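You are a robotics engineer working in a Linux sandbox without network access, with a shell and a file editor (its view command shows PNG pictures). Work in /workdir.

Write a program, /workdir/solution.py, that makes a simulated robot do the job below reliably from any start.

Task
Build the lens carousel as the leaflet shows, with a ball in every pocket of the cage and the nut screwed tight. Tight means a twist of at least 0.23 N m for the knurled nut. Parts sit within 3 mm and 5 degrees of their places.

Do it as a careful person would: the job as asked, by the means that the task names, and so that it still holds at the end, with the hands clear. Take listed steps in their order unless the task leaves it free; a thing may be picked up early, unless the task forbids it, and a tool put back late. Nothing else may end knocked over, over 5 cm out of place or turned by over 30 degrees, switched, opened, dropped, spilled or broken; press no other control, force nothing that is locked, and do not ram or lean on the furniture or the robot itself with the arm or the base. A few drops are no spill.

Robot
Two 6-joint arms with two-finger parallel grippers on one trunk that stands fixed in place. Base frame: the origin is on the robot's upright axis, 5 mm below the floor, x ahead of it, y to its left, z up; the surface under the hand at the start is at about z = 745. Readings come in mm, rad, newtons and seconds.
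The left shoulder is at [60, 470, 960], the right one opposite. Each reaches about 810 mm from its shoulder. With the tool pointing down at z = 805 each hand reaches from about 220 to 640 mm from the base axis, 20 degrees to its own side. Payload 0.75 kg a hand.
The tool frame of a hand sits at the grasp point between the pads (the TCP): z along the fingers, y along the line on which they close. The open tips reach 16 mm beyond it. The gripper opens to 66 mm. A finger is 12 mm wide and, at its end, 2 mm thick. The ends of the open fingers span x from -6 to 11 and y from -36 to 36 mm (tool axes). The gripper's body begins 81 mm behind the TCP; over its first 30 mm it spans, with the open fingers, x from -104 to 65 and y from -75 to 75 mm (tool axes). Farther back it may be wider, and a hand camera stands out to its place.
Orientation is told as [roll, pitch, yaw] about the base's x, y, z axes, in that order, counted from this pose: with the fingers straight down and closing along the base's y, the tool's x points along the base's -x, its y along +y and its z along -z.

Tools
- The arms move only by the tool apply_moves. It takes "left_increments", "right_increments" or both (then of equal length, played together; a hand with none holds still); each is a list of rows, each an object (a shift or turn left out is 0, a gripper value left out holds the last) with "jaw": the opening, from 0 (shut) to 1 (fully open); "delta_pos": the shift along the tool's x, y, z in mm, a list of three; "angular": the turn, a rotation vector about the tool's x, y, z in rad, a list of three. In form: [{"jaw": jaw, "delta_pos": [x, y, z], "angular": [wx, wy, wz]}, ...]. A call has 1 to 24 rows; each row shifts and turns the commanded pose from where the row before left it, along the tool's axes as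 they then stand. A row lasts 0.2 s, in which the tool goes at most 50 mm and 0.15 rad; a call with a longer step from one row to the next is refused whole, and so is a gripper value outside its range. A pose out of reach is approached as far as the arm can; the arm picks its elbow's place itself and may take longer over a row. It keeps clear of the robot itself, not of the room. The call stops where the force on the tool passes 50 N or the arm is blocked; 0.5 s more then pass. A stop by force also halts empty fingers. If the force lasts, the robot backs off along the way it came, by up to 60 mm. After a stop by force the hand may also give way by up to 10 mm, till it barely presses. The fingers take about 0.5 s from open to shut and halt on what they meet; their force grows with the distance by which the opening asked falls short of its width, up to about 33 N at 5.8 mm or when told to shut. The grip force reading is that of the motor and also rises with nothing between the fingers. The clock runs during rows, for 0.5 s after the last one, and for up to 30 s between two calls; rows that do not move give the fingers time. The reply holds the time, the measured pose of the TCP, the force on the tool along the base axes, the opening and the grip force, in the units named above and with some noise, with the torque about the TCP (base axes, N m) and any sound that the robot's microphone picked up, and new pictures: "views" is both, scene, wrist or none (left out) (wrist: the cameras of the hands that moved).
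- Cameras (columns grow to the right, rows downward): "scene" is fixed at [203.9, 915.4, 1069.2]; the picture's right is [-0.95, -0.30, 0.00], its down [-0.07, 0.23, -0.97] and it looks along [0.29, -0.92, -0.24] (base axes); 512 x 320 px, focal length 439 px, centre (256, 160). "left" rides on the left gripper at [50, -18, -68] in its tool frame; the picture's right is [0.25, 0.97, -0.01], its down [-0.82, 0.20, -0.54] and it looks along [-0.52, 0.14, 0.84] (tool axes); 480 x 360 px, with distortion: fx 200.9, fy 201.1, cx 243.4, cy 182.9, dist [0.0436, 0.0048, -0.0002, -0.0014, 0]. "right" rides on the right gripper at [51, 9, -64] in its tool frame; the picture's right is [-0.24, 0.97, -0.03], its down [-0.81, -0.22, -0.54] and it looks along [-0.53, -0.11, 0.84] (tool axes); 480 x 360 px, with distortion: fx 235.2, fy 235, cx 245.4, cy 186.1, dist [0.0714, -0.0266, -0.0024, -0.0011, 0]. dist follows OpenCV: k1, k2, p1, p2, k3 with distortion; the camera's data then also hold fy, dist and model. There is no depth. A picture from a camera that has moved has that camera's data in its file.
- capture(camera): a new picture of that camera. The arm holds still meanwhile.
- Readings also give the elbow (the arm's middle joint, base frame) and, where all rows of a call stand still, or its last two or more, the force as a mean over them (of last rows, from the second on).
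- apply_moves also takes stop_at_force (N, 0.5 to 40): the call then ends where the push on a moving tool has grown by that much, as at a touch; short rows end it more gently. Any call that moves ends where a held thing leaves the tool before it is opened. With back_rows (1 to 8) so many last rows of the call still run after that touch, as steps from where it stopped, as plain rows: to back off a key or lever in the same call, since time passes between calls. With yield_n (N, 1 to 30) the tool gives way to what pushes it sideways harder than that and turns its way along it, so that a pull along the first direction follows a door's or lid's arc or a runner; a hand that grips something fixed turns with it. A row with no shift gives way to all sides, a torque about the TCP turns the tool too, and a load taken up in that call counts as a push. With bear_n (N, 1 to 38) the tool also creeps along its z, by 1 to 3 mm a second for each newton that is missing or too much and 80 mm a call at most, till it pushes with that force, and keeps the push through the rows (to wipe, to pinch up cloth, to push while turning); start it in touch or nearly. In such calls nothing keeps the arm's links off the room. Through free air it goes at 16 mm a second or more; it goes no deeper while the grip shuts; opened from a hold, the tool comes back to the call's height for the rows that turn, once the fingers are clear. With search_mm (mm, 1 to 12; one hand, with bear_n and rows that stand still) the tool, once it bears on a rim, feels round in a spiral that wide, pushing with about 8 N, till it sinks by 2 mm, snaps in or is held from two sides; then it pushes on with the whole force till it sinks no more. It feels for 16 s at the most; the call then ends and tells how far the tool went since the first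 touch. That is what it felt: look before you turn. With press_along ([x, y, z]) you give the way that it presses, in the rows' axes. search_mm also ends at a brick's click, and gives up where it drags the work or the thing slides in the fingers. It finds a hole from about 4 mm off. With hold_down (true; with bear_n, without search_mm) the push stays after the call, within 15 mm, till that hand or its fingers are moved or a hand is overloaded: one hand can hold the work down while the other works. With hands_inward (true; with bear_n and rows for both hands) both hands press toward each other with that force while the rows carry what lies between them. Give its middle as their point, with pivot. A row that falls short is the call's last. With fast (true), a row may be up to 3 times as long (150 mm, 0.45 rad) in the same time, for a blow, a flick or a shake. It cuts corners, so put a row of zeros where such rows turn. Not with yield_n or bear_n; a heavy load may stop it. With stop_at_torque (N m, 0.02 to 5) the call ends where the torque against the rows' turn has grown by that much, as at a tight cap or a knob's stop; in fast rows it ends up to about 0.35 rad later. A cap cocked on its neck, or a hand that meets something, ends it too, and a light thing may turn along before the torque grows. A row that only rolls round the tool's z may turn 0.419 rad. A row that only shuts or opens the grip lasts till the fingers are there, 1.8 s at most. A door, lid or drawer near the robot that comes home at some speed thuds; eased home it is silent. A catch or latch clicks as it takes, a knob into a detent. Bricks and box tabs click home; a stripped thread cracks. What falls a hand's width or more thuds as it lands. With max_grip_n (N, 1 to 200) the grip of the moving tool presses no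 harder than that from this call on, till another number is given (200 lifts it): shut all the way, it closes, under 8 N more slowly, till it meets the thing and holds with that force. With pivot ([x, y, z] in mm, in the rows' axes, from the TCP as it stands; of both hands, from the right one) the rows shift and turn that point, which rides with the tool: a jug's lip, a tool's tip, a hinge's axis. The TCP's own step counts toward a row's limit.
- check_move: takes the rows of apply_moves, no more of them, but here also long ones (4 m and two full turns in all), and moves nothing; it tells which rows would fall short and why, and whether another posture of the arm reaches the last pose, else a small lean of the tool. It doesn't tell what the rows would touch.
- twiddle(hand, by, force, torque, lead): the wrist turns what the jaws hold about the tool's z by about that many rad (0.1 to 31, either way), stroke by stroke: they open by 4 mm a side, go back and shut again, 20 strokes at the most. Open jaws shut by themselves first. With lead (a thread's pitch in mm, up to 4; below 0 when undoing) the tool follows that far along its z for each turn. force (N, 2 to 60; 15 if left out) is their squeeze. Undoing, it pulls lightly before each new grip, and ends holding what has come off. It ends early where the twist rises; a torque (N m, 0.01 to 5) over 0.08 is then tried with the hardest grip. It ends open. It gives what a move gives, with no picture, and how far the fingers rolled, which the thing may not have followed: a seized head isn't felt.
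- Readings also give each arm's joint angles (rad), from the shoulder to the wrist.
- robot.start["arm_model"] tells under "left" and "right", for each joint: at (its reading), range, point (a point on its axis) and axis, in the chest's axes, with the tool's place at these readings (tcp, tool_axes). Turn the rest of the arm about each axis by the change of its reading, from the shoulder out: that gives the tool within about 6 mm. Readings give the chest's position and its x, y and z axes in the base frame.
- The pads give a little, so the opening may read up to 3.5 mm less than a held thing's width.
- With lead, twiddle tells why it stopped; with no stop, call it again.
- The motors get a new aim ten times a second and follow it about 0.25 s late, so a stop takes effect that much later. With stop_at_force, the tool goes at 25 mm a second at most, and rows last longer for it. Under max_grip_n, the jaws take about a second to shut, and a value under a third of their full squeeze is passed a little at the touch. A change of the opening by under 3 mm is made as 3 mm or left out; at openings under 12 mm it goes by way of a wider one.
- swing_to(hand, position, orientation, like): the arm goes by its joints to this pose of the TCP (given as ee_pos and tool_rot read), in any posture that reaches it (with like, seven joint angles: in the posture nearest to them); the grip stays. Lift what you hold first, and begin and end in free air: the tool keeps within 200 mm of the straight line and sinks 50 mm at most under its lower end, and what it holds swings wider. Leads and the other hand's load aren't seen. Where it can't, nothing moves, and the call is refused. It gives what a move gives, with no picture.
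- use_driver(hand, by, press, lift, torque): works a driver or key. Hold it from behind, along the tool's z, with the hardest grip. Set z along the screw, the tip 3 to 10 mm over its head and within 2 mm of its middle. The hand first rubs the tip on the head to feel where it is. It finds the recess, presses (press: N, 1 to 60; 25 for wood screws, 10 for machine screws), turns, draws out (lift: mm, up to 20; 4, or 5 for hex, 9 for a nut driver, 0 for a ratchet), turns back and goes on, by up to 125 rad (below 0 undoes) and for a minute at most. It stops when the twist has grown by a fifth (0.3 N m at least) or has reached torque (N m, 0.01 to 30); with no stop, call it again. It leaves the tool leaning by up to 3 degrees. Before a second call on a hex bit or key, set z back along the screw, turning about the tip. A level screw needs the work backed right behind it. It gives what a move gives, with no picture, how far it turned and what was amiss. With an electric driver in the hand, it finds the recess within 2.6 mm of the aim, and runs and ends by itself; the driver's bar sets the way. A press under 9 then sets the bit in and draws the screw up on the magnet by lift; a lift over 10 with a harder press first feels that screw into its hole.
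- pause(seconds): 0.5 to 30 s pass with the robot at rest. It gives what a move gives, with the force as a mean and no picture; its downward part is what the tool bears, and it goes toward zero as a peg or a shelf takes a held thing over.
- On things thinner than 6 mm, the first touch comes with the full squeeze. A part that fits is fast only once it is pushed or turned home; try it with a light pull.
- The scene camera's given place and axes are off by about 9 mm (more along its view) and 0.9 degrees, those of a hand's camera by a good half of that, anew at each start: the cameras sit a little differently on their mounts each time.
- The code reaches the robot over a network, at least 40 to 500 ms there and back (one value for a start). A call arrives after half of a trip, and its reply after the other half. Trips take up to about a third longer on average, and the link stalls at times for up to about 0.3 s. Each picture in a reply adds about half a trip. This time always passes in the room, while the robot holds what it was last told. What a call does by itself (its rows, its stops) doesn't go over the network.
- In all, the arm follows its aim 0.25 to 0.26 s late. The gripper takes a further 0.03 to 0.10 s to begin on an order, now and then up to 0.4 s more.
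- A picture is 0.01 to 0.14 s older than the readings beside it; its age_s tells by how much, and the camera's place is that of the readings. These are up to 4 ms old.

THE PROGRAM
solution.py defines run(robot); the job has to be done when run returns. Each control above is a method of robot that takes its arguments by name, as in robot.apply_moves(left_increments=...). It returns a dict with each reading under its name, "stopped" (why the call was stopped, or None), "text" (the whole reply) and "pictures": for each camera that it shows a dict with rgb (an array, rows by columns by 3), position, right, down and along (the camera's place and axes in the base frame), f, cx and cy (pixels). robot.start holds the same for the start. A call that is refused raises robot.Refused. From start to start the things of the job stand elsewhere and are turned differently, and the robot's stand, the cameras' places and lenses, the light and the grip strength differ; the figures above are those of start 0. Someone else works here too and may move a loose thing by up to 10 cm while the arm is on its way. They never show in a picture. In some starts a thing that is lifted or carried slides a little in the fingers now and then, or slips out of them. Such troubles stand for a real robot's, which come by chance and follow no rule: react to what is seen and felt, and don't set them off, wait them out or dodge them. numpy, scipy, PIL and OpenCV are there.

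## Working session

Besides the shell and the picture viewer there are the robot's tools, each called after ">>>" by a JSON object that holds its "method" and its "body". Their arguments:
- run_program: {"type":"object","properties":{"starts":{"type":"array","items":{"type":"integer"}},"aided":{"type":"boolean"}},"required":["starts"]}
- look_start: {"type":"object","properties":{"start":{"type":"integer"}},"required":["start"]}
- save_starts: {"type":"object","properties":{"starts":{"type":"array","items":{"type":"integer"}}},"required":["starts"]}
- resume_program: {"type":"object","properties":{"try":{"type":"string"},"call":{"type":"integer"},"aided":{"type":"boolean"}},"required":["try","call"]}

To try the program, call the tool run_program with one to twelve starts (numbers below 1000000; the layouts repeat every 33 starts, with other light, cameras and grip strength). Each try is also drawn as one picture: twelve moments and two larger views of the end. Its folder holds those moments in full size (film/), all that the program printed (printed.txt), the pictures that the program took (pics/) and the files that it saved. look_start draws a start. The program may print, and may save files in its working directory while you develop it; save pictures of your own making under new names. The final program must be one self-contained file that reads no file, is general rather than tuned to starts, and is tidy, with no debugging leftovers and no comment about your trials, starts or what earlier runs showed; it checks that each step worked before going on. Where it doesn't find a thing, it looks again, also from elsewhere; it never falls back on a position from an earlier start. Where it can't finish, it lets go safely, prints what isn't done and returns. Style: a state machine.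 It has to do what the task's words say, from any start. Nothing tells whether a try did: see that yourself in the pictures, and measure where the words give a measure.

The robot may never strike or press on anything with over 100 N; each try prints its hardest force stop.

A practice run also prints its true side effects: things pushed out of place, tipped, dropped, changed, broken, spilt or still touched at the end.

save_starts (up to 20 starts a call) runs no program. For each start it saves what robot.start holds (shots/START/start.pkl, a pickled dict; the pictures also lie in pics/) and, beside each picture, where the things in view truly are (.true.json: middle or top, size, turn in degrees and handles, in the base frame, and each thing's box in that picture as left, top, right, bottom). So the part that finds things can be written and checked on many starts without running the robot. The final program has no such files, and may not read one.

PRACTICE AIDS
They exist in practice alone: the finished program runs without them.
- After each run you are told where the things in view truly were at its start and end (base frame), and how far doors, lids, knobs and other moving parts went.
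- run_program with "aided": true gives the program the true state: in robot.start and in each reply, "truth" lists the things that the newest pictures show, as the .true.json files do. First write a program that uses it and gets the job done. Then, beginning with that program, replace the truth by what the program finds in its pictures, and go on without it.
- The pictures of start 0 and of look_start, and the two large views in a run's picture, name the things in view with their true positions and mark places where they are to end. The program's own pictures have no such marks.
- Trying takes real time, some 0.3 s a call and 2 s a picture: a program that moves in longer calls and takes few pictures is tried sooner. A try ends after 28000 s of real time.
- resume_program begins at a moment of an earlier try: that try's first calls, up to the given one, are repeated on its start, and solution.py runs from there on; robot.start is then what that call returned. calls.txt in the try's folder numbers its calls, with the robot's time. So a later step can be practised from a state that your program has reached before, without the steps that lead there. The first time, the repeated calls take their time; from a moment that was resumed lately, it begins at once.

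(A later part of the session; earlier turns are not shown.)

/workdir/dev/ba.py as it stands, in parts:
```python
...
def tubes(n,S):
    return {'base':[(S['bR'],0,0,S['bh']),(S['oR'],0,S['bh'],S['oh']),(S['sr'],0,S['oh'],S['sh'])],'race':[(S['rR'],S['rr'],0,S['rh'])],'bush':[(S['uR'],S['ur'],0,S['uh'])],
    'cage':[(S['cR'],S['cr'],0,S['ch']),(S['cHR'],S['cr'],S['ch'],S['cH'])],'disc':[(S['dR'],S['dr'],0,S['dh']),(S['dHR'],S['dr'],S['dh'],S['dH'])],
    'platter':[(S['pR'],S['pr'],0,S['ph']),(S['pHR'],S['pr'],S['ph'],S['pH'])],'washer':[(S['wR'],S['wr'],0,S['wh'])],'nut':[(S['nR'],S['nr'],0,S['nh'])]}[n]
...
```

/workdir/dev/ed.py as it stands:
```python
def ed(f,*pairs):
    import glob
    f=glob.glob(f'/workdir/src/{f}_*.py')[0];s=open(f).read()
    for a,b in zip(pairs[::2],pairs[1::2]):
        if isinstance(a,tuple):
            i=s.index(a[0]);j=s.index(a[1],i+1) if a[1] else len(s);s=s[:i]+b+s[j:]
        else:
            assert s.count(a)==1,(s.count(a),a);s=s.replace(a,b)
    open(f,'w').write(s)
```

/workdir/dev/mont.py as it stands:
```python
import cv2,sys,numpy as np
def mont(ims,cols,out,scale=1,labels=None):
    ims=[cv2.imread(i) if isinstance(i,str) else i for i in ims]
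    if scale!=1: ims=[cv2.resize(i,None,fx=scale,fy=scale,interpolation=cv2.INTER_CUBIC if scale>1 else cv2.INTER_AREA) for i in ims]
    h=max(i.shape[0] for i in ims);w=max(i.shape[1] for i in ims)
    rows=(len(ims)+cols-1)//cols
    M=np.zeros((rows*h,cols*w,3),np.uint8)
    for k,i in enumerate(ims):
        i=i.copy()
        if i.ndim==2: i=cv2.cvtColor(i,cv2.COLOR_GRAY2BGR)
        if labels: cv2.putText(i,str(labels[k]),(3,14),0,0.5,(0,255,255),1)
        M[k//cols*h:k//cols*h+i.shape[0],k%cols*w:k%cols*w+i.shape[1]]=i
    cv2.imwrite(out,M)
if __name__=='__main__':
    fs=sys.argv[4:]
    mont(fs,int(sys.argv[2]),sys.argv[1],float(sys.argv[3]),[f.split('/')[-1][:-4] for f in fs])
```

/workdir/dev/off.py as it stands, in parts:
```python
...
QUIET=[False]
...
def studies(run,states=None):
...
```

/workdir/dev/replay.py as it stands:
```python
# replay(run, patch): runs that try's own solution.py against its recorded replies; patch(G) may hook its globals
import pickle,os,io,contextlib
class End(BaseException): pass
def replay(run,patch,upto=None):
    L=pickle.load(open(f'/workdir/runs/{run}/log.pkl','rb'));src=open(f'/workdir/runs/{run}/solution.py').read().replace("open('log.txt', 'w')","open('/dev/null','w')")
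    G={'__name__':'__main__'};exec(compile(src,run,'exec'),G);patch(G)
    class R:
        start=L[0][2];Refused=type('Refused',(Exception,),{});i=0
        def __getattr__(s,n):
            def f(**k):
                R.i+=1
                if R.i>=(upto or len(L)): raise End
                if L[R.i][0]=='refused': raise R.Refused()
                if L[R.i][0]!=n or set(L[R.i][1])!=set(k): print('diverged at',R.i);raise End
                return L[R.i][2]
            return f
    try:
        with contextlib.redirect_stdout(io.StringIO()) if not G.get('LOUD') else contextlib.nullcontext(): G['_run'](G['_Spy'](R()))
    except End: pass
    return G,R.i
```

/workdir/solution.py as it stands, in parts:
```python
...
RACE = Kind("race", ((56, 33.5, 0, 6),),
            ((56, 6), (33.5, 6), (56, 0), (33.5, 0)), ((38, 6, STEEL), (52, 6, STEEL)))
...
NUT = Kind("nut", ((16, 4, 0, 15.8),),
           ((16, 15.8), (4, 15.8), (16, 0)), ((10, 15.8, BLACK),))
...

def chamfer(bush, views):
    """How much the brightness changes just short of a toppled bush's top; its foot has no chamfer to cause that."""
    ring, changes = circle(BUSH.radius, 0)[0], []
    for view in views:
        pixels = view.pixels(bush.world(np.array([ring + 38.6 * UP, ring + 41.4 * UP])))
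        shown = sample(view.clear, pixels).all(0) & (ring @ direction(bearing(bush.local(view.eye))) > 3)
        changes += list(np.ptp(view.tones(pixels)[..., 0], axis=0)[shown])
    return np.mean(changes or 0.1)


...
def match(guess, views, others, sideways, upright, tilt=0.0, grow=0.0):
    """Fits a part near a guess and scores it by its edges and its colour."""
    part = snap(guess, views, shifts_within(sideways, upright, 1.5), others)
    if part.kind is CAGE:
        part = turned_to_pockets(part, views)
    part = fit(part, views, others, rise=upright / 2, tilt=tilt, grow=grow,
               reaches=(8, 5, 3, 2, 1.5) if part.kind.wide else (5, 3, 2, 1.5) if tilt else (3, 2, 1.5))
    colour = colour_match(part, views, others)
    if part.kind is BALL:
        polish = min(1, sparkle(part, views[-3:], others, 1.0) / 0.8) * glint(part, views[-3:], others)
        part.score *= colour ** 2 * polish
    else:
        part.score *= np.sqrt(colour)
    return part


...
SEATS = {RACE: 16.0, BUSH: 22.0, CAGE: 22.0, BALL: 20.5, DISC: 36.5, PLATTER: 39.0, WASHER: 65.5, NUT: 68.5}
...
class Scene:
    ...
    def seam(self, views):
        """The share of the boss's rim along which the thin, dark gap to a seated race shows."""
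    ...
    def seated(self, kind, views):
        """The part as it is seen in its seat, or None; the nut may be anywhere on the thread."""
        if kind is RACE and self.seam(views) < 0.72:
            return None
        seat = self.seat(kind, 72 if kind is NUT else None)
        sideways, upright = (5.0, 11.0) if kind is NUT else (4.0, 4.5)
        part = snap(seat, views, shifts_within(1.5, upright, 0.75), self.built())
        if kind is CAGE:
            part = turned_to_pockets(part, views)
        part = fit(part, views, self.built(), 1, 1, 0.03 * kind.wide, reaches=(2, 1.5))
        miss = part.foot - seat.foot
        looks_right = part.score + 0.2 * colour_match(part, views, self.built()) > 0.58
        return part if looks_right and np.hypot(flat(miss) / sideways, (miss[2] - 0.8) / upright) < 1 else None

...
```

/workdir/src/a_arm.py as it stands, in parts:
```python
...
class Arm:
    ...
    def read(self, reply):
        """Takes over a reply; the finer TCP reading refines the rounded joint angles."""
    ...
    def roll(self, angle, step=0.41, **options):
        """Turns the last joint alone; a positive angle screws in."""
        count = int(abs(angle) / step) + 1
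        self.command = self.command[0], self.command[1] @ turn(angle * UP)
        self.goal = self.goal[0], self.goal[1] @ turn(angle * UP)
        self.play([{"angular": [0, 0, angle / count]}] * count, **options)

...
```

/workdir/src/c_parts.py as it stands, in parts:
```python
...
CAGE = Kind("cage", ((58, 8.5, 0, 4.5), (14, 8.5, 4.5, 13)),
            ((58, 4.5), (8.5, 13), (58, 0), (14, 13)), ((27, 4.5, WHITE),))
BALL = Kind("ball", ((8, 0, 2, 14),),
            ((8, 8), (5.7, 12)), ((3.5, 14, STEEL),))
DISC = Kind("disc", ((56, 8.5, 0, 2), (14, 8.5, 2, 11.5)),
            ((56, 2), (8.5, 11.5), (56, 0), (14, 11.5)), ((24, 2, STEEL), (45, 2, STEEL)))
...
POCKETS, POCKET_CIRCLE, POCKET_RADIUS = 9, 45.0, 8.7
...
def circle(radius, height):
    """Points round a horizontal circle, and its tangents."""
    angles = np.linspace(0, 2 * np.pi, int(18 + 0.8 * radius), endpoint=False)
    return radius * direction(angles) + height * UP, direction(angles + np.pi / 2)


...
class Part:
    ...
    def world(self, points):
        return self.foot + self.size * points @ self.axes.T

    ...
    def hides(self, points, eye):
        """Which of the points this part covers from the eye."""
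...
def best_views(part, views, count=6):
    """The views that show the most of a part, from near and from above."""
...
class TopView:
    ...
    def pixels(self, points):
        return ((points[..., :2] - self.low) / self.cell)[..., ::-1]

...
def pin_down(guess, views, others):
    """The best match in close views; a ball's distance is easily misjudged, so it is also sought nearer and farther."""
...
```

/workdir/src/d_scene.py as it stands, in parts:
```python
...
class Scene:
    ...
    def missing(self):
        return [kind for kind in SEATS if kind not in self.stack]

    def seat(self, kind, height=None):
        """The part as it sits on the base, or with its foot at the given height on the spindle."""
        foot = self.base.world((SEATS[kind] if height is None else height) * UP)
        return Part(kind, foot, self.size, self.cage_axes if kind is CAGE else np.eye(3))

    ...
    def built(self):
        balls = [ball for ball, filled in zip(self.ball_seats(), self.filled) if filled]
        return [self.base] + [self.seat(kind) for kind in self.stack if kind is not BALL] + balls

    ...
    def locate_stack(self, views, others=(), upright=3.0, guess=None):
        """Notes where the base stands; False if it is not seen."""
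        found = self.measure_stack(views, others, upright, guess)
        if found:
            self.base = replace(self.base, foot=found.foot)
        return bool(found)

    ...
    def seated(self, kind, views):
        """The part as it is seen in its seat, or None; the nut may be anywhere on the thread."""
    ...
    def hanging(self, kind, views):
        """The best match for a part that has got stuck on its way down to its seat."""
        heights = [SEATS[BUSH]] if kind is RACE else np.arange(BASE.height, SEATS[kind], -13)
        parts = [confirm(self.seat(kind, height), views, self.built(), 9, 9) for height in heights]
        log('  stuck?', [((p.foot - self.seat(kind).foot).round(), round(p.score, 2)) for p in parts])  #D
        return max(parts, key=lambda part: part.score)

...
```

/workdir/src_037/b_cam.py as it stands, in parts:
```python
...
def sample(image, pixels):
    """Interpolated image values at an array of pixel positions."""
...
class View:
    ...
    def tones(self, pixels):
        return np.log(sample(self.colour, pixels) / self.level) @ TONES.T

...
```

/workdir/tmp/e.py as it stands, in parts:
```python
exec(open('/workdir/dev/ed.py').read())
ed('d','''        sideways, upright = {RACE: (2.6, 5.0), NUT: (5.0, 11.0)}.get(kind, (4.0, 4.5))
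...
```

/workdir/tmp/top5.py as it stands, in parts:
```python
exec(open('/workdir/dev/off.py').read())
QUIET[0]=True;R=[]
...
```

View /workdir/tmp/m.png

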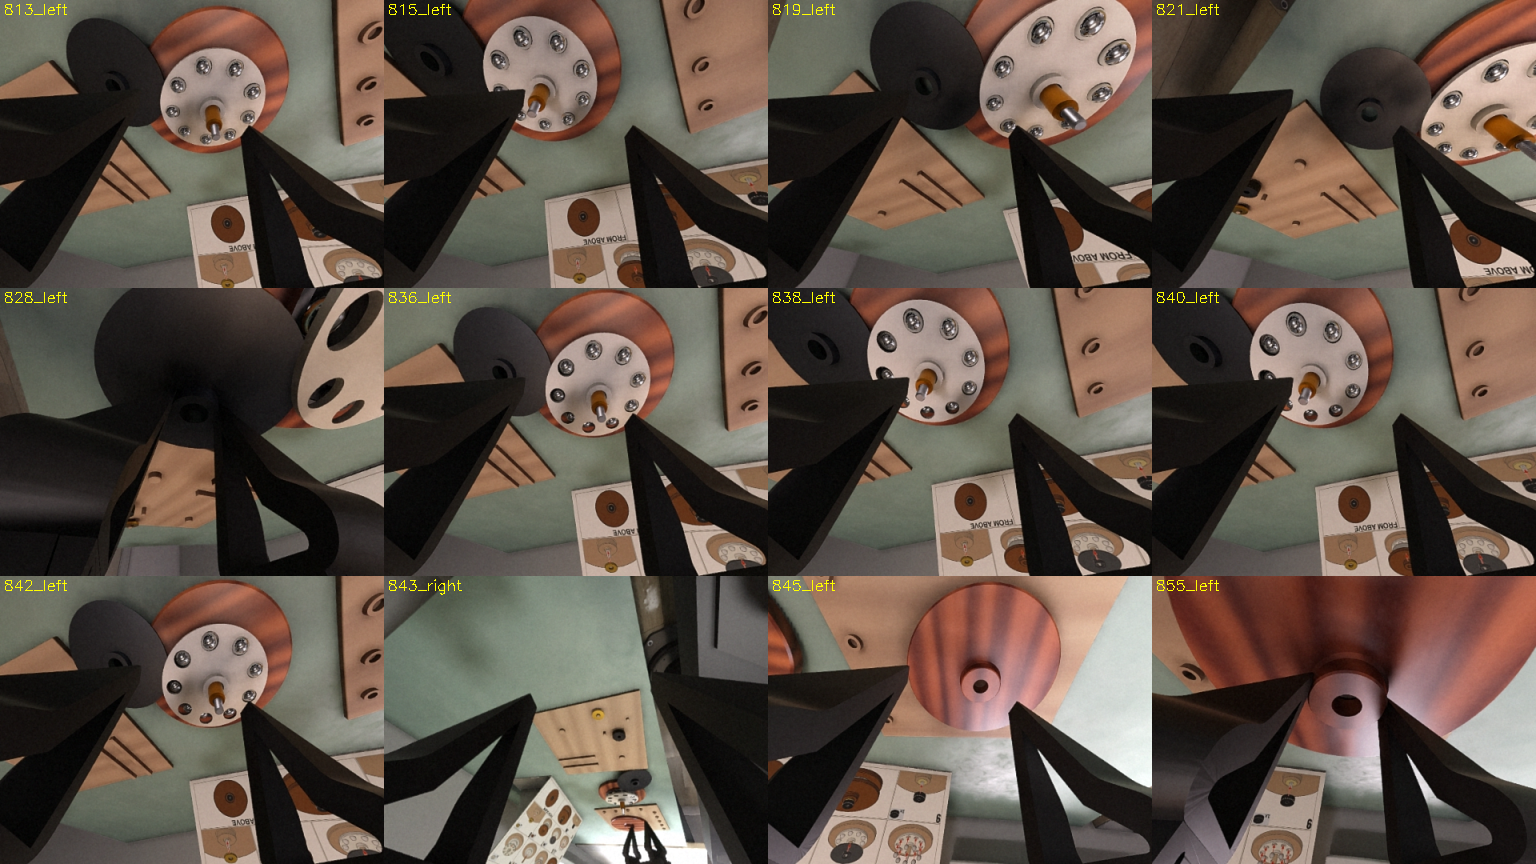

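```bash
cd /workdir && ls tmp/st_*.pkl | wc -l; ls tmp/st_*.pkl | sed 's/.*st_//;s/.pkl//' | tr '\n' ' '; echo; cat dev/dump.py; cat src/x_drop.py; cat src/b_cam.py; df -h /workdir | tail -1
```

```text
111
020_start33 020_start35 020_start37 020_start44 020_start45 021_start34 021_start35 021_start36 021_start37 021_start41 021_start45 022_start33 022_start36 022_start41 022_start44 022_start46 022_start47 022_start48 022_start49 022_start50 022_start51 023_start49 023_start52 023_start53 023_start54 023_start55 023_start57 024_start64 024_start65 027_start82 027_start83 027_start84 027_start87 027_start90 027_start92 027_start97 027_start98 029_start104 029_start105 030_start95 034_start107 034_start108 034_start114 035_start116 035_start117 035_start118 035_start120 035_start122 035_start123 035_start125 036_start131 036_start163 038_start34 038_start36 038_start39 038_start42 038_start45 038_start49 038_start53 038_start58 s023_start49 s023_start52 s023_start53 s023_start54 s023_start55 s023_start57 s023_start58 s023_start59 s023_start60 s023_start61 s023_start62 s024_start63 s024_start64 s024_start65 s024_start66 s024_start67 s024_start68 s024_start69 s024_start70 s024_start71 s024_start72 s027_start64 s027_start65 s027_start82 s027_start83 s027_start84 s027_start87 s027_start90 s027_start92 s027_start97 s027_start98 s028_start73 s028_start74 s028_start75 s028_start76 s028_start77 s028_start78 s028_start79 s028_start80 s028_start82 s028_start84 s029_start100 s029_start101 s029_start102 s029_start103 s029_start104 s029_start105 s029_start81 s029_start85 s029_start86 s029_start99 
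# dump.py runs... -> tmp/st_<run>.pkl : every study (and the first survey) with its views, scene state and truth; load with off.studies(run)
exec(open('/workdir/dev/replay.py').read())
import sys,numpy as np
def pt(p): return (p.kind.name,p.foot,p.size,p.axes,p.score)
for run in sys.argv[1:]:
    D=[]
    def patch(G):
        def vw(v): c=v.camera;return dict(rgb=v.rgb,eye=v.eye,axes=v.axes,opening=v.opening,level=v.level,call=v.call,truth=v.truth,side=c.arm.side,cam={k:x for k,x in vars(c).items() if k!='arm'})
        def sc(s): return dict(base=pt(s.base),size=s.size,leaflet=s.leaflet,printed=getattr(s,"printed",s.leaflet),outline=s.outline,stack=[k.name for k in s.stack],loose=[pt(p) for p in s.loose],cage_axes=s.cage_axes,filled=s.filled.copy())
        vi=G['View'].__init__
        def ni(s,*a): vi(s,*a);s.call=len(G['_CALLS'])-1;s.truth=G['_T'].get('t',[])
        G['View'].__init__=ni
        old=G['Hand'].study
        def new(s,point,distance,*a):
            v=old(s,point,distance,*a);f=sys._getframe(1);f=f.f_back if f.f_code.co_name=='study_stack' else f
            D.append(dict(state=f.f_code.co_name,point=point,views=[vw(x) for x in v],scene=sc(s.scene)));return v
        G['Hand'].study=new
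        fl=G['Scene'].find_loose
        def nf(s,top): fl(s,top);D.append(dict(state='survey',point=None,views=[vw(x) for x in top.views],scene=sc(s)))
        G['Scene'].find_loose=nf
    print(run,replay(run,patch)[1],len(D),flush=True);pickle.dump(D,open(f'/workdir/tmp/st_{run}.pkl','wb'))
_thread, _n, _rng = Assembly.thread_on, [0], np.random.default_rng()
def thread_on(self):
    if _n[0] == 3:
        return None
    _n[0] += 1
    arm = self.hand.arm
    tip, axes = arm.goal
    for _ in range(50):
        pose = tip + 10 * UP, turn(0.42 * direction(np.float64(_rng.uniform(0, 6.28)))) @ axes
        if arm.reaches(*pose) and self.hand.clearance(self.scene.obstacles(), pose, 40) > 8:
            break
    arm.move(*pose)
    arm.set_jaw(40)
    self.release()
    return self.choose
Assembly.thread_on = thread_on
_choose = Assembly.choose
def choose(self):
    Scene.missing = property(lambda s: [BUSH] + [k for k in SEATS if k is not BUSH])
    return None if len(_CALLS) > 330 else _choose(self)
Assembly.choose = Assembly.fetch_base = choose
# ---------------------------------------------------------------- cameras

# Corners of a finger in the tool frame, with y counted outward from its pad.
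FINGER = np.array([(7.63, 2.16, 16), (7.63, 0, 16), (-2.05, 0, 16), (14.9, 17.8, -20), (-15.1, 3.57, -20),
                   (-2, 2, 16), (15, 3.5, -20), (-15, 18, -20), (-29, 7, -58), (24, 32, -45), (24, 6, -45)])
# Stretches of its silhouette: two corners, and the shares of the way between them that are used.
FINGER_EDGES = [(3, 0, np.linspace(0, 0.92, 20)), (1, 2, np.linspace(0.2, 0.8, 8)),
                (2, 4, np.linspace(0.05, 1, 20))]
# Log red, green and blue to brightness, redness and yellowness.
TONES = np.array([[1 / 3, 1 / 3, 1 / 3], [1.2, -1.2, 0], [0.6, 0.6, -1.2]], np.float32)
PAPER_TINT = 0.055, 0.105  # redness and yellowness


def sample(image, pixels):
    """Interpolated image values at an array of pixel positions."""
    count = pixels.size // 2
    grid = np.zeros((count // 512 + 1, 512, 2), np.float32)
    grid.reshape(-1, 2)[:count] = pixels.reshape(-1, 2)
    values = cv2.remap(image, grid, None, cv2.INTER_LINEAR, borderMode=cv2.BORDER_REPLICATE)
    return values.reshape((-1,) + image.shape[2:])[:count].reshape(pixels.shape[:-1] + image.shape[2:])


def normals(pixels, ahead):
    """Unit normals of a picture curve, from its points and points a little farther along."""
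    along = ahead - pixels
    along /= np.linalg.norm(along, axis=-1, keepdims=True) + 1e-9
    return np.stack([-along[..., 1], along[..., 0]], -1)


class Camera:
    """A hand's camera: its lens and where it sits in the tool frame."""

    def __init__(self, arm):
        self.arm = arm
        picture = arm.robot.start["pictures"][arm.side]
        self.focus = np.array([picture["f"], picture.get("fy", picture["f"])])
        self.centre = np.array([picture["cx"], picture["cy"]])
        self.distortion = np.array(picture.get("dist", np.zeros(5)), float)
        self.size = picture["rgb"].shape[:2]
        self.acuity = 0.3  # the fine contrast with which it shows a polished ball
        self.cast = np.ones(3, np.float32)  # its gains for red, green and blue in this light
        tool = Rotation.from_euler("xyz", arm.reading("tool_rot")).as_matrix() @ FINGERS_DOWN
        self.place = tool.T @ (np.array(picture["position"]) - arm.reading("ee_pos"))
        self.axes = tool.T @ turn(turn_vector(np.array([picture[k] for k in ("right", "down", "along")]).T))

    def pixels(self, points):
        """Where points given in the camera's own frame appear."""
        depth = np.maximum(points[..., 2], 1.0)
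        x, y = points[..., 0] / depth, points[..., 1] / depth
        r = np.minimum(x * x + y * y, 2.6)
        k1, k2, p1, p2, k3 = self.distortion
        gain = 1 + r * (k1 + r * (k2 + r * k3))
        bent = [x * gain + 2 * p1 * x * y + p2 * (r + 2 * x * x), y * gain + p1 * (r + 2 * y * y) + 2 * p2 * x * y]
        return np.stack(bent, -1) * self.focus + self.centre

    def rays(self, pixels):
        lens = np.array([[self.focus[0], 0, self.centre[0]], [0, self.focus[1], self.centre[1]], [0, 0, 1]])
        straight = cv2.undistortPoints(np.array(pixels, float).reshape(-1, 1, 2), lens, self.distortion)
        rays = np.c_[straight[:, 0], np.ones(len(straight))]
        return rays / np.linalg.norm(rays, axis=1, keepdims=True)

    def clear_pixels(self, opening):
        """1 where the picture shows the room, 0 on the fingers and at the border."""
        mask = np.ones(self.size, np.uint8)
        for side in (-1, 1):
            corners = (FINGER + [0, opening / 2, 0]) * [1, side, 1]
            pixels = self.pixels((corners - self.place) @ self.axes)
            cv2.fillConvexPoly(mask, cv2.convexHull(pixels.astype(np.int32)), 0)
        return cv2.erode(mask, np.ones((9, 9)), borderType=cv2.BORDER_CONSTANT, borderValue=0)

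    def fit_mount(self, views):
        """Measures the camera's place and its sharpness on the outline of the open fingers."""
        grey = np.mean([view.colour.mean(2) for view in views], 0)
        opening = np.mean([view.opening for view in views])
        points, ahead = [], []
        for side in (-1, 1):
            corners = (FINGER + [0, opening / 2, 0]) * [1, side, 1]
            for a, b, shares in FINGER_EDGES:
                points.append(corners[a] + np.outer(shares, corners[b] - corners[a]))
                ahead.append(points[-1] + 0.01 * side * (corners[b] - corners[a]))
        points, ahead = np.vstack(points), np.vstack(ahead)

        def seen(x, what=points):
            return self.pixels((what - self.place - x[:3]) @ turn(x[3:] / 100) @ self.axes)

        tips = points[:, 2] > 4
        normal = normals(seen(np.zeros(6)), seen(np.zeros(6), ahead))
        shifts = lattice(*[np.arange(-28.0, 28.1)] * 3)
        votes = np.zeros(len(shifts))
        for point, outward in zip(points[tips], normal[tips]):
            pixels = self.pixels((point - self.place - shifts) @ self.axes)
            votes += np.clip(np.log(sample(grey, pixels + 2 * outward) / sample(grey, pixels - 2 * outward)), -0.3, 0.4)
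        x = np.r_[shifts[votes.argmax()], 0, 0, 0]
        for reach in (8, 5, 3, 2, 1.5, 1.5):
            pixels, offsets = seen(x), np.arange(-reach, reach + 0.01, 0.25)
            line = pixels[:, None] + normal[:, None] * offsets[:, None]
            rise = sample(grey, line + 0.7 * normal[:, None]) - sample(grey, line - 0.7 * normal[:, None])
            crest = np.clip(rise - 0.7 * rise.max(1, keepdims=True), 0, None) + 1e-9
            edges = pixels + normal * (crest @ offsets / crest.sum(1))[:, None]
            inside = ((pixels > 3) & (pixels < np.array(self.size[::-1]) - 4)).all(1)
            weight = np.clip(rise.max(1) / 15, 0, 1) ** 2 * inside
            for _ in range(3):
                x = robust_step(lambda y: ((seen(y) - edges) * normal).sum(1), x, weight, reach / 5,
                                np.repeat([0.05, 2.5], 3))
        log('mount', self.arm.side, x, np.median(abs(((seen(x) - edges) * normal).sum(1))), weight.mean())  #D
        near, far = (sample(grey, seen(x) + d * normal) - sample(grey, seen(x) - d * normal) for d in (0.7, 4))
        sharpness = np.clip(np.percentile((near / np.maximum(far, 1))[inside], 70), 0.35, 0.7)
        self.acuity = 0.3 * (sharpness / 0.6) ** 1.5 * (self.focus[0] / 220) ** 2.3
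        self.place, self.axes = self.place + x[:3], turn(x[3:] / 100) @ self.axes

    def fit_cast(self, views, paper):
        """Measures the camera's colour cast on the blank parts of the leaflet."""
        sights = [(view, view.pixels(paper)) for view in views if view.camera is self]
        tones = np.vstack([view.tones(pixels)[sample(view.clear, pixels) > 0] for view, pixels in sights])
        if len(tones) > 200:
            tint = np.median(tones[tones[:, 0] >= np.median(tones[:, 0]), 1:], 0) - PAPER_TINT
            log('cast', 100 * tint)  #D
            self.cast *= np.exp(np.linalg.solve(TONES, np.r_[0, np.clip(tint, -0.2, 0.2)]))
        for view, _ in sights:
            view.update()

    def look(self):
        """Lets the hand come to rest and takes a picture."""
        self.arm.play([{}], views="wrist")
        pictures = self.arm.reply.get("pictures") or {}
        if self.arm.side not in pictures:
            pictures = self.arm.robot.capture(camera=self.arm.side)["pictures"]
        return View(self, pictures[self.arm.side])


class View:
    """A hand camera's picture with the joint readings that it was taken at."""

    def __init__(self, camera, picture):
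        self.camera, self.q, self.opening = camera, camera.arm.q, camera.arm.opening
        self.rgb = picture["rgb"]  #D
        self.colour = cv2.GaussianBlur(picture["rgb"].astype(np.float32), (0, 0), 0.7) + 25
        self.update()

    def locate(self):
        tip, axes = self.camera.arm.pose(self.q)
        self.eye, self.axes = tip + axes @ (self.camera.place - TIP), axes @ self.camera.axes

    def update(self):
        self.locate()
        self.clear = self.camera.clear_pixels(self.opening)
        self.level = np.median(self.colour[self.clear > 0].mean(1)) * self.camera.cast

    def pixels(self, points):
        return self.camera.pixels((points - self.eye) @ self.axes)

    def tones(self, pixels):
        return np.log(sample(self.colour, pixels) / self.level) @ TONES.T

    def features(self):
        """Rays (camera frame) and descriptors of the picture's distinct spots."""
        grey = np.clip((np.log(self.colour).mean(2) - 3.3) * 108, 0, 255).astype(np.uint8)
        spots, descriptors = cv2.SIFT_create(500, contrastThreshold=0.015).detectAndCompute(
            grey, cv2.erode(self.clear, np.ones((9, 9))))
        if len(spots) < 2:
            return np.zeros((0, 3)), np.zeros((0, 128))
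        return self.camera.rays([s.pt for s in spots]), np.sqrt(descriptors / descriptors.sum(1, keepdims=True))


def matching_rays(views):
    """Spots that two views share: the two views' indices and the two rays."""
    features = [view.features() for view in views]
    pairs, rays = [], []
    for i, (rays_i, marks_i) in enumerate(features):
        for j, (rays_j, marks_j) in enumerate(features[:i]):
            if not len(rays_i) or not len(rays_j):
                continue
            distance = 1 - marks_i @ marks_j.T
            best, nearest = distance.argmin(1), np.sort(distance, 1)[:, :2]
            good = (nearest[:, 0] < 0.55 * nearest[:, 1]) & (distance.argmin(0)[best] == np.arange(len(best)))
            pairs += [(i, j)] * good.sum()
            rays += list(zip(rays_i[good], rays_j[best[good]]))
    return np.array(pairs), np.array(rays)


def calibrate(arms, views):
    """Finds the arms' joint offsets and shifts at which the rays of shared spots meet; returns those spots."""
    pairs, rays = matching_rays(views)
    if len(pairs) < 60:
        raise Trouble("the pictures have too little in common to calibrate the arms")

    def sight_lines(x):
        for arm, error in zip(arms, x.reshape(len(arms), -1)):
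            arm.error = error
        for view in views:
            view.locate()
        axes = np.array([view.axes for view in views])[pairs]
        return np.array([view.eye for view in views])[pairs], np.einsum("nkij,nkj->nki", axes, rays)

    def misses(x):
        eyes, lines = sight_lines(x)
        across = np.cross((eyes[:, 1] - eyes[:, 0])[:, None], lines)
        return (across[:, 0] * lines[:, 1]).sum(1) / np.sqrt((across ** 2).sum((1, 2)) + 1)

    x = np.concatenate([arm.error for arm in arms])
    spread = np.tile([1.5, 1.5, 1.5, 5, 5, 5, 5, 5, 3], len(arms))
    for width in np.geomspace(0.06, 0.002, 24):
        x = robust_step(misses, x, 0.3, width, spread ** -2.0)
    met = abs(misses(x)) < 0.003
    same = np.array([v.camera.arm.sign for v in views])[pairs].sum(1)  #D
    log('calib', x, [(int((same == k).sum()), int(met[same == k].sum())) for k in (-2, 0, 2)], np.median(abs(misses(x))[met]) * 1e3)  #D
    eyes, lines = sight_lines(x)
    met &= (lines[:, 0] * lines[:, 1]).sum(1) < 0.99
    off_line = np.eye(3) - lines[met, :, :, None] * lines[met, :, None, :]
    spots = np.linalg.solve(off_line.sum(1), (off_line @ eyes[met, :, :, None]).sum(1))[..., 0]
    company = cKDTree(spots).query_ball_point(spots, 6.0, return_length=True)
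    return spots[company >= 4]
/dev/vda        252G   30G   52G  37% /
```

```bash
cd /workdir && cat > dev/t_mottle.py <<'E'
exec(open('/workdir/dev/off.py').read())
QUIET[0]=True
def mottle(part,views,others=()):
    pts=part.world(circle(POCKET_CIRCLE,2)[0]);out=[]
    for v in views:
        px=v.pixels(pts);sh=sample(v.clear,px)>0
        for o in (*others,part): sh&=~o.hides(pts,v.eye)
        b=v.tones(px)[:,0]
        out+=list(abs(np.roll(b,3)+np.roll(b,-3)-2*b)[sh&np.roll(sh,3)&np.roll(sh,-3)])
    return np.median(out) if out else np.nan
R={}
for run in sys.argv[1:]:
    for s in studies(run,['inspect','take','survey']):
        sc=s.scene
        if not sc.missing: continue
        k=sc.missing[0]
        if s.state=='survey':
            for p in sc.loose:
                if p.kind is DISC: R.setdefault('survey',[]).append(mottle(p,best_views(p,s.views)))
                if p.kind is CAGE: R.setdefault('surveycage',[]).append(mottle(replace(p,kind=DISC),best_views(p,s.views)))
        elif s.state=='inspect' and k is BALL and sc.filled.sum()>=8:
            sc.locate_stack(s.views)
            p=sc.hanging(DISC,s.views);R.setdefault('cage hang',[]).append(mottle(p,s.views,sc.built()));R.setdefault('cage hang score',[]).append(p.score)
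            R.setdefault('cage seat',[]).append(mottle(sc.seat(DISC),s.views,sc.built()))
        elif s.state=='inspect' and k is DISC and all(p.kind is not DISC for p in sc.loose):
            sc.locate_stack(s.views,[sc.seat(DISC)]);p=sc.seated(DISC,s.views)
            if p: R.setdefault('disc seat',[]).append(mottle(p,s.views,sc.built()))
        elif s.state=='take' and k is DISC:
            p=[p for p in sc.loose if p.kind is DISC][0];p=pin_down(p,s.views,[]);R.setdefault('disc take',[]).append(mottle(p,s.views))
for k,v in R.items(): print(k,np.round(100*np.sort(v)).tolist())
E
runs=$(ls tmp/st_0[23]*.pkl | grep -v 038 | sed 's/.*st_//;s/.pkl//'); OMP_NUM_THREADS=1 timeout 570 python dev/t_mottle.py $runs 2>&1 | tail -20
```

```text
surveycage [73.0, 88.0, 90.0, 92.0, 95.0, 97.0, 102.0, 103.0, 104.0, 104.0, 105.0, 106.0, 110.0, 111.0, 112.0, 115.0, 115.0, 116.0, 116.0, 118.0, 121.0, 121.0, 123.0, 124.0, 126.0, 127.0, 128.0, 129.0, 129.0, 131.0, 131.0, 134.0, 134.0, 139.0, 139.0, 142.0, 147.0, 147.0, 148.0, 148.0, 153.0, 155.0, 157.0, 169.0, 169.0, 169.0, 173.0, 179.0, 179.0, 180.0, 181.0, 188.0, 191.0, 192.0]
survey [2.0, 2.0, 2.0, 2.0, 2.0, 2.0, 2.0, 2.0, 2.0, 2.0, 2.0, 2.0, 2.0, 2.0, 2.0, 2.0, 2.0, 2.0, 2.0, 2.0, 2.0, 2.0, 2.0, 2.0, 2.0, 2.0, 2.0, 2.0, 2.0, 2.0, 2.0, 3.0, 3.0, 3.0, 3.0, 3.0, 3.0, 3.0, 3.0, 3.0, 3.0, 3.0, 3.0, 3.0, 3.0, 3.0, 3.0, 3.0, 3.0, 3.0, 3.0, 3.0, 3.0, 3.0, 3.0, 3.0, 3.0, 3.0, 3.0, 3.0, 4.0, 4.0, 4.0, 4.0, 4.0]
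cage hang [13.0, 13.0, 15.0, 18.0, 19.0, 19.0, 20.0, 21.0, 21.0, 23.0, 23.0, 24.0, 24.0, 24.0, 27.0, 27.0, 27.0, 27.0, 28.0, 29.0, 29.0, 32.0, 33.0, 33.0, 34.0, 34.0, 35.0, 36.0, 36.0, 37.0, 38.0, 38.0, 39.0, 40.0, 41.0, 44.0, 44.0, 44.0, 46.0, 46.0, 47.0, 47.0, 50.0, 52.0, 52.0, 57.0, 57.0, 57.0, 59.0, 60.0, 61.0, 61.0, 62.0, 63.0, 64.0, 70.0, 72.0, 75.0, 79.0, 79.0, 81.0, 82.0, 85.0, 85.0, 85.0, 85.0, 88.0, 89.0, 90.0, 90.0, 90.0, 92.0, 92.0, 94.0, 95.0, 96.0, 97.0, 97.0, 98.0, 103.0, 106.0, 108.0, 108.0, 112.0, 117.0, 125.0, 128.0, 129.0, 155.0, 156.0, nan, nan, nan, nan, nan, nan, nan, nan, nan, nan, nan, nan, nan, nan, nan, nan, nan, nan, nan, nan, nan, nan, nan, nan, nan, nan, nan, nan, nan, nan, nan, nan, nan, nan, nan, nan, nan, nan, nan, nan, nan, nan, nan]
cage hang score [53.0, 53.0, 54.0, 54.0, 55.0, 55.0, 55.0, 55.0, 56.0, 56.0, 56.0, 56.0, 56.0, 56.0, 56.0, 56.0, 57.0, 57.0, 57.0, 57.0, 57.0, 57.0, 57.0, 57.0, 57.0, 58.0, 58.0, 58.0, 58.0, 58.0, 58.0, 58.0, 58.0, 58.0, 59.0, 59.0, 59.0, 59.0, 59.0, 59.0, 59.0, 59.0, 60.0, 60.0, 60.0, 61.0, 61.0, 61.0, 62.0, 62.0, 62.0, 62.0, 62.0, 62.0, 63.0, 63.0, 63.0, 63.0, 63.0, 63.0, 63.0, 63.0, 64.0, 64.0, 65.0, 65.0, 65.0, 65.0, 65.0, 65.0, 65.0, 66.0, 66.0, 66.0, 66.0, 66.0, 66.0, 66.0, 66.0, 66.0, 66.0, 67.0, 67.0, 67.0, 67.0, 67.0, 67.0, 67.0, 67.0, 67.0, 67.0, 67.0, 68.0, 68.0, 68.0, 68.0, 68.0, 69.0, 69.0, 69.0, 69.0, 69.0, 69.0, 69.0, 69.0, 70.0, 70.0, 70.0, 70.0, 70.0, 70.0, 71.0, 71.0, 71.0, 71.0, 72.0, 72.0, 72.0, 72.0, 72.0, 73.0, 73.0, 73.0, 73.0, 73.0, 74.0, 74.0, 74.0, 75.0, 75.0, 75.0, 76.0, 76.0]
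cage seat [23.0, 25.0, 35.0, 35.0, 36.0, 36.0, 40.0, 40.0, 42.0, 42.0, 42.0, 42.0, 43.0, 45.0, 46.0, 46.0, 47.0, 49.0, 49.0, 54.0, 55.0, 55.0, 55.0, 56.0, 56.0, 56.0, 56.0, 56.0, 57.0, 58.0, 59.0, 59.0, 60.0, 60.0, 60.0, 61.0, 61.0, 61.0, 62.0, 62.0, 62.0, 63.0, 63.0, 63.0, 63.0, 63.0, 65.0, 66.0, 67.0, 67.0, 67.0, 68.0, 68.0, 68.0, 69.0, 69.0, 70.0, 70.0, 71.0, 71.0, 72.0, 72.0, 72.0, 72.0, 72.0, 72.0, 73.0, 74.0, 74.0, 74.0, 74.0, 74.0, 75.0, 75.0, 75.0, 76.0, 76.0, 79.0, 80.0, 80.0, 80.0, 81.0, 81.0, 82.0, 84.0, 85.0, 86.0, 87.0, 88.0, 89.0, 91.0, 91.0, 91.0, 91.0, 93.0, 93.0, 93.0, 94.0, 94.0, 94.0, 94.0, 96.0, 96.0, 96.0, 96.0, 97.0, 97.0, 98.0, 99.0, 100.0, 100.0, 100.0, 100.0, 100.0, 100.0, 102.0, 102.0, 102.0, 104.0, 104.0, 105.0, 106.0, 106.0, 107.0, 107.0, 111.0, 112.0, 112.0, 113.0, 113.0, 117.0, 127.0, 129.0]
disc take [4.0, 4.0, 4.0, 4.0, 4.0, 4.0, 4.0, 4.0, 4.0, 5.0, 5.0, 5.0, 5.0, 5.0, 6.0, 6.0, 6.0, 6.0, 6.0, 6.0, 6.0, 6.0, 6.0, 6.0, 6.0, 6.0, 6.0, 6.0, 7.0, 7.0, 7.0, 7.0, 7.0, 7.0, 7.0, 8.0, 8.0, 8.0, 8.0, 8.0, 9.0, 9.0, 9.0, 9.0, 9.0, 9.0, 9.0, 9.0, 9.0, 10.0, 10.0, 11.0, 12.0, 12.0, 12.0, 13.0, 14.0]
disc seat [3.0, 4.0, 4.0, 4.0, 4.0, 4.0, 4.0, 5.0, 5.0, 5.0, 5.0, 6.0, 6.0, 6.0, 6.0, 6.0, 6.0, 6.0, 6.0, 7.0, 7.0, 7.0, 7.0, 7.0, 7.0, 7.0, 7.0, 7.0, 7.0, 7.0, 7.0, 7.0, 8.0, 8.0, 8.0, 8.0, 8.0, 9.0, 9.0, 9.0, 9.0, 9.0, 9.0, 9.0, 10.0, 13.0, 14.0]
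```

```bash
cd /workdir && python - <<'E'
s=open('dev/t_mottle.py').read()
s=s.replace("for o in (*others,part): sh&=~o.hides(pts,v.eye)","pass")
s=s.replace("out+=list(abs(np.roll(b,3)+np.roll(b,-3)-2*b)[sh&np.roll(sh,3)&np.roll(sh,-3)])","out+=list(abs(np.diff(b,2))[sh[2:]&sh[:-2]])")
s=s.replace("np.median(out)","np.percentile(out,65)")
s=s.replace("np.round(100*np.sort(v)).tolist()","np.round(100*np.r_[np.sort(v)[:6],np.median(v),np.sort(v)[-6:]],1)")
open('dev/t_mottle.py','w').write(s)
E
runs=$(ls tmp/st_0[23]*.pkl | grep -v 038 | sed 's/.*st_//;s/.pkl//'); OMP_NUM_THREADS=1 timeout 570 python dev/t_mottle.py $runs 2>&1 | tail -20
```

```text
surveycage [25.7 30.4 31.  33.8 36.2 38.2 51.4 73.7 74.7 76.8 79.3 81.1 84.6]
survey [0.8 0.9 0.9 0.9 1.  1.1 1.7 3.  3.1 3.1 3.2 3.2 3.3]
cage hang [18.9 23.5 27.  27.3 27.5 28.7 50.8 67.4 68.  68.1 70.  73.2 79.9]
cage hang score [53.1 53.2 54.  54.4 54.6 54.9 64.9 74.2 74.7 74.8 75.1 75.9 76.2]
cage seat [22.7 23.2 27.4 27.9 28.7 28.9 50.  69.  71.6 72.7 75.3 75.4 77.5]
disc take [0.8 1.  1.  1.1 1.3 1.3 3.2 4.5 4.9 5.2 5.2 5.5 6.3]
disc seat [0.8 1.4 1.5 1.7 1.8 1.8 2.9 4.1 4.3 4.4 4.8 4.9 5.4]
```

```bash
cd /workdir && rm -rf src_041 && cp -r src src_041 && cp solution.py tmp/final_041.py && python - <<'E'
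exec(open('/workdir/dev/ed.py').read())
ed('c','''def chamfer(bush, views):''','''def plainness(disc, views):
    """1 where the disc's smooth face shows, 0 where the pockets of the equally wide cage do."""
    ripples = []
    for view in views:
        pixels = view.pixels(disc.world(circle(POCKET_CIRCLE, 2)[0]))
        shown = sample(view.clear, pixels) > 0
        ripples += list(abs(np.diff(view.tones(pixels)[:, 0], 2))[shown[2:] & shown[:-2]])
    return np.interp(np.percentile(ripples or 1, 65), [0.09, 0.15], [1, 0])


def chamfer(bush, views):''','''        part.score *= np.sqrt(colour)
''','''        part.score *= np.sqrt(colour) * (plainness(part, views) if part.kind is DISC else 1)
''')
ed('d','''        if kind is RACE and self.seam(views) < 0.72:
            return None
        seat = self.seat(kind, 72 if kind is NUT else None)
''','''        seat = self.seat(kind, 72 if kind is NUT else None)
        if (kind is RACE and self.seam(views) < 0.72) or (kind is DISC and plainness(seat, views) < 0.5):
            return None
''')
E
cat > dev/t_neg.py <<'E'
exec(open('/workdir/dev/off.py').read())
last=[None]
def log(*a):
    if a[0].strip()=='seat?': last[0]=a
R={}
order=list(SEATS)
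for run in sys.argv[1:]:
    done=set()
    for s in studies(run,['inspect']):
        sc=s.scene
        if not sc.missing: continue
        k=sc.missing[0]
        if k in done or k is NUT: continue
        if k is BALL:
            if not sc.filled.all(): continue
            sc.locate_stack(s.views)
        elif k is RACE and 'first' not in done:
            done.add('first');sc.locate_stack(s.views);k=None
        else:
            if any(p.kind is k for p in sc.loose): continue
            sc.locate_stack(s.views,[sc.seat(k)])
            if not sc.seated(k,s.views): continue
        if k: sc.stack.append(k);done.add(k)
        n=sc.missing[0]
        if n is BALL: continue
        ok=sc.locate_stack(s.views,[sc.seat(n)])
        last[0]=None;p=sc.seated(n,s.views)
        R.setdefault(n.name+' stack',[]).append(float(ok))
        R.setdefault(n.name+' seat',[]).append(last[0][4]+0.2*last[0][5] if last[0] else 0)
        if p: print('FALSE seat',run,n.name)
        h=sc.hanging(n,s.views);R.setdefault(n.name+' hang',[]).append(h.score)
        if h.score>0.44: print('hang',run,n.name,h.foot-sc.seat(n).foot,round(h.score,2))
for k,v in R.items(): print(k,len(v),np.round(100*np.r_[np.sort(v)[:3],np.median(v),np.sort(v)[-6:]],1))
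E
runs=$(ls tmp/st_0[23]*.pkl | grep -v 038 | sed 's/.*st_//;s/.pkl//'); OMP_NUM_THREADS=1 timeout 570 python dev/t_neg.py $runs 2>&1 | tail -60
```

```text
hang 023_start57 cage [ 1.3  2.2 -5.8] 0.45
hang 027_start84 cage [ 0.1  0.3 -4.7] 0.48
race stack 52 [100. 100. 100. 100. 100. 100. 100. 100. 100. 100.]
race seat 52 [0. 0. 0. 0. 0. 0. 0. 0. 0. 0.]
race hang 52 [ 0.   0.   0.   0.3  3.3  4.6  4.7  4.9  7.3 15.4]
bush stack 51 [100. 100. 100. 100. 100. 100. 100. 100. 100. 100.]
bush seat 51 [-11.9  -7.1  -6.6   2.7  13.8  15.5  16.2  16.9  20.   21. ]
bush hang 51 [ 0.6  1.6  2.7  9.2 15.2 15.5 16.  16.8 17.5 17.6]
cage stack 51 [100. 100. 100. 100. 100. 100. 100. 100. 100. 100.]
cage seat 51 [38.4 41.7 46.4 61.9 70.5 70.5 70.6 71.  71.3 74.8]
cage hang 51 [15.1 15.2 15.9 20.5 32.3 32.8 34.7 36.3 44.7 48. ]
disc stack 47 [100. 100. 100. 100. 100. 100. 100. 100. 100. 100.]
disc seat 47 [0. 0. 0. 0. 0. 0. 0. 0. 0. 0.]
disc hang 47 [0.  0.  0.  0.  0.  0.  0.  0.  0.  8.2]
platter stack 47 [100. 100. 100. 100. 100. 100. 100. 100. 100. 100.]
platter seat 47 [14.2 15.9 17.6 25.9 32.  32.5 32.8 32.8 34.  35.6]
platter hang 47 [ 6.2  6.2  6.4  9.2 13.  13.5 14.2 14.6 15.6 20.1]
washer stack 47 [100. 100. 100. 100. 100. 100. 100. 100. 100. 100.]
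washer seat 47 [ 8.2 16.2 16.7 24.  35.3 35.6 36.4 36.8 37.8 38.8]
washer hang 47 [ 1.1  1.3  2.2 12.  18.4 18.5 18.8 19.4 19.5 20.4]
nut stack 47 [100. 100. 100. 100. 100. 100. 100. 100. 100. 100.]
nut seat 47 [ 4.2 11.  13.4 27.9 38.8 40.2 40.5 40.7 45.5 52.9]
nut hang 47 [ 0.7  0.7  0.8  5.1  8.9  9.5 10.2 11.3 11.5 12.5]
```

```bash
cd /workdir && cat > dev/t_mottle2.py <<'E'
exec(open('/workdir/dev/off.py').read())
QUIET[0]=True
def mottle(part,views):
    pts=part.world(circle(POCKET_CIRCLE,part.kind.tubes[0][3])[0]);out=[]
    for v in views:
        px=v.pixels(pts);sh=sample(v.clear,px)>0
        b=v.tones(px)[:,0]
        out+=list(abs(np.diff(b,2))[sh[2:]&sh[:-2]])
    return np.percentile(out,65) if out else np.nan
R={}
for run in sys.argv[1:]:
    for s in studies(run,['inspect','take','survey','sight_base']):
        sc=s.scene
        if not sc.missing: continue
        k=sc.missing[0]
        if s.state=='survey':
            for p in sc.loose:
                if p.kind is CAGE: R.setdefault('surveycage',[]).append(mottle(p,best_views(p,s.views)))
                if p.kind is RACE: R.setdefault('surveyrace',[]).append(mottle(p,best_views(p,s.views)))
        elif s.state=='sight_base' and k is CAGE:
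            sc.locate_stack(s.views)
            p=sc.hanging(CAGE,s.views);R.setdefault('race hang',[]).append(mottle(p,s.views))
            R.setdefault('race seat',[]).append(mottle(sc.seat(CAGE),s.views))
            R.setdefault('race own',[]).append(mottle(sc.seat(RACE),s.views))
        elif s.state=='inspect' and k is CAGE and all(p.kind is not CAGE for p in sc.loose):
            sc.locate_stack(s.views,[sc.seat(CAGE)]);p=sc.seated(CAGE,s.views)
            if p: R.setdefault('cage seat',[]).append(mottle(sc.seat(CAGE),s.views));R.setdefault('cage own',[]).append(mottle(p,s.views));R.setdefault('cage dz',[]).append((p.foot-sc.seat(CAGE).foot)[2]/100)
        elif s.state=='take' and k is CAGE:
            p=[p for p in sc.loose if p.kind is CAGE][0];p=pin_down(p,s.views,[]);R.setdefault('cage take',[]).append(mottle(p,s.views))
for k,v in R.items(): print(k,np.round(100*np.r_[np.sort(v)[:6],np.median(v),np.sort(v)[-6:]],1))
E
runs=$(ls tmp/st_0[23]*.pkl | grep -v 038 | sed 's/.*st_//;s/.pkl//'); OMP_NUM_THREADS=1 timeout 570 python dev/t_mottle2.py $runs 2>&1 | tail -20
```

```text
surveycage [25.2 32.2 33.8 42.1 44.2 45.2 59.7 81.5 82.2 82.6 89.4 90.1 90.6]
surveyrace [0.8 0.8 0.9 0.9 0.9 1.  1.4 2.1 2.1 2.1 2.8 2.8 3. ]
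cage take [ 63.8  64.4  66.4  70.   70.2  70.8  85.2 103.7 104.6 109.3 110.7 112.5 116.9]
cage seat [25.1 27.4 28.4 29.3 31.  31.3 44.7 70.1 70.3 72.6 74.8 81.4 81.6]
cage own [13.  34.1 35.7 36.2 36.8 37.9 53.4 79.6 80.  81.8 82.  82.1 85.6]
cage dz [0.5 0.6 0.6 0.7 0.8 0.8 1.1 1.8 1.9 2.  2.  2.5 4.6]
race hang [1.  2.8 2.9 2.9 3.5 4.6 6.1 7.1 7.7 8.3 8.7 8.8 9.6]
race seat [1.6 2.  2.5 2.6 2.7 2.8 3.  3.3 3.4 3.5 3.8 4.  5. ]
race own [0.6 1.  1.3 1.4 1.8 2.  2.4 2.5 2.8 2.9 3.1 3.3 3.4]
```

```bash
cd /workdir && cat > dev/t_c3.py <<'E'
exec(open('/workdir/dev/off.py').read())
QUIET[0]=True
ims=[]
for run in sys.argv[1:]:
    for s in studies(run,['inspect']):
        sc=s.scene
        if not sc.missing: continue
        k=sc.missing[0]
        if k is CAGE and all(p.kind is not CAGE for p in sc.loose):
            b=sc.base.foot;sc.locate_stack(s.views,[sc.seat(CAGE)]);p=sc.seated(CAGE,s.views)
            if p and (p.foot-sc.seat(CAGE).foot)[2]>2.3:
                print(run,p.foot-sc.seat(CAGE).foot,np.degrees(p.tilt),p.score,sc.base.foot-b,sc.base.foot,s.T.get('cage'),s.T.get('base'));ims+=[v.rgb[...,::-1] for v in s.views]
mont(ims,2,'/workdir/tmp/m.png')
E
runs=$(ls tmp/st_0[23]*.pkl | grep -v 038 | sed 's/.*st_//;s/.pkl//'); OMP_NUM_THREADS=1 timeout 570 python dev/t_c3.py $runs 2>&1 | tail -20
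```

```text
029_start105 [ 0.1 -0.5  4.6] 1.5987675055497064 0.5991508 [-0.4  0.1 -0.9] [373.3 126.1 732.3] [array([365. , 135. , 760.5,   5. ,  33. , 110. ])] [array([365., 136., 734.,   0., -79., 164.])]
034_start107 [-1.1 -2.2  2.5] 0.4190605853712613 0.7936573 [ 1.3  2.1 -2.1] [273.8 189.9 747.2] None None
```

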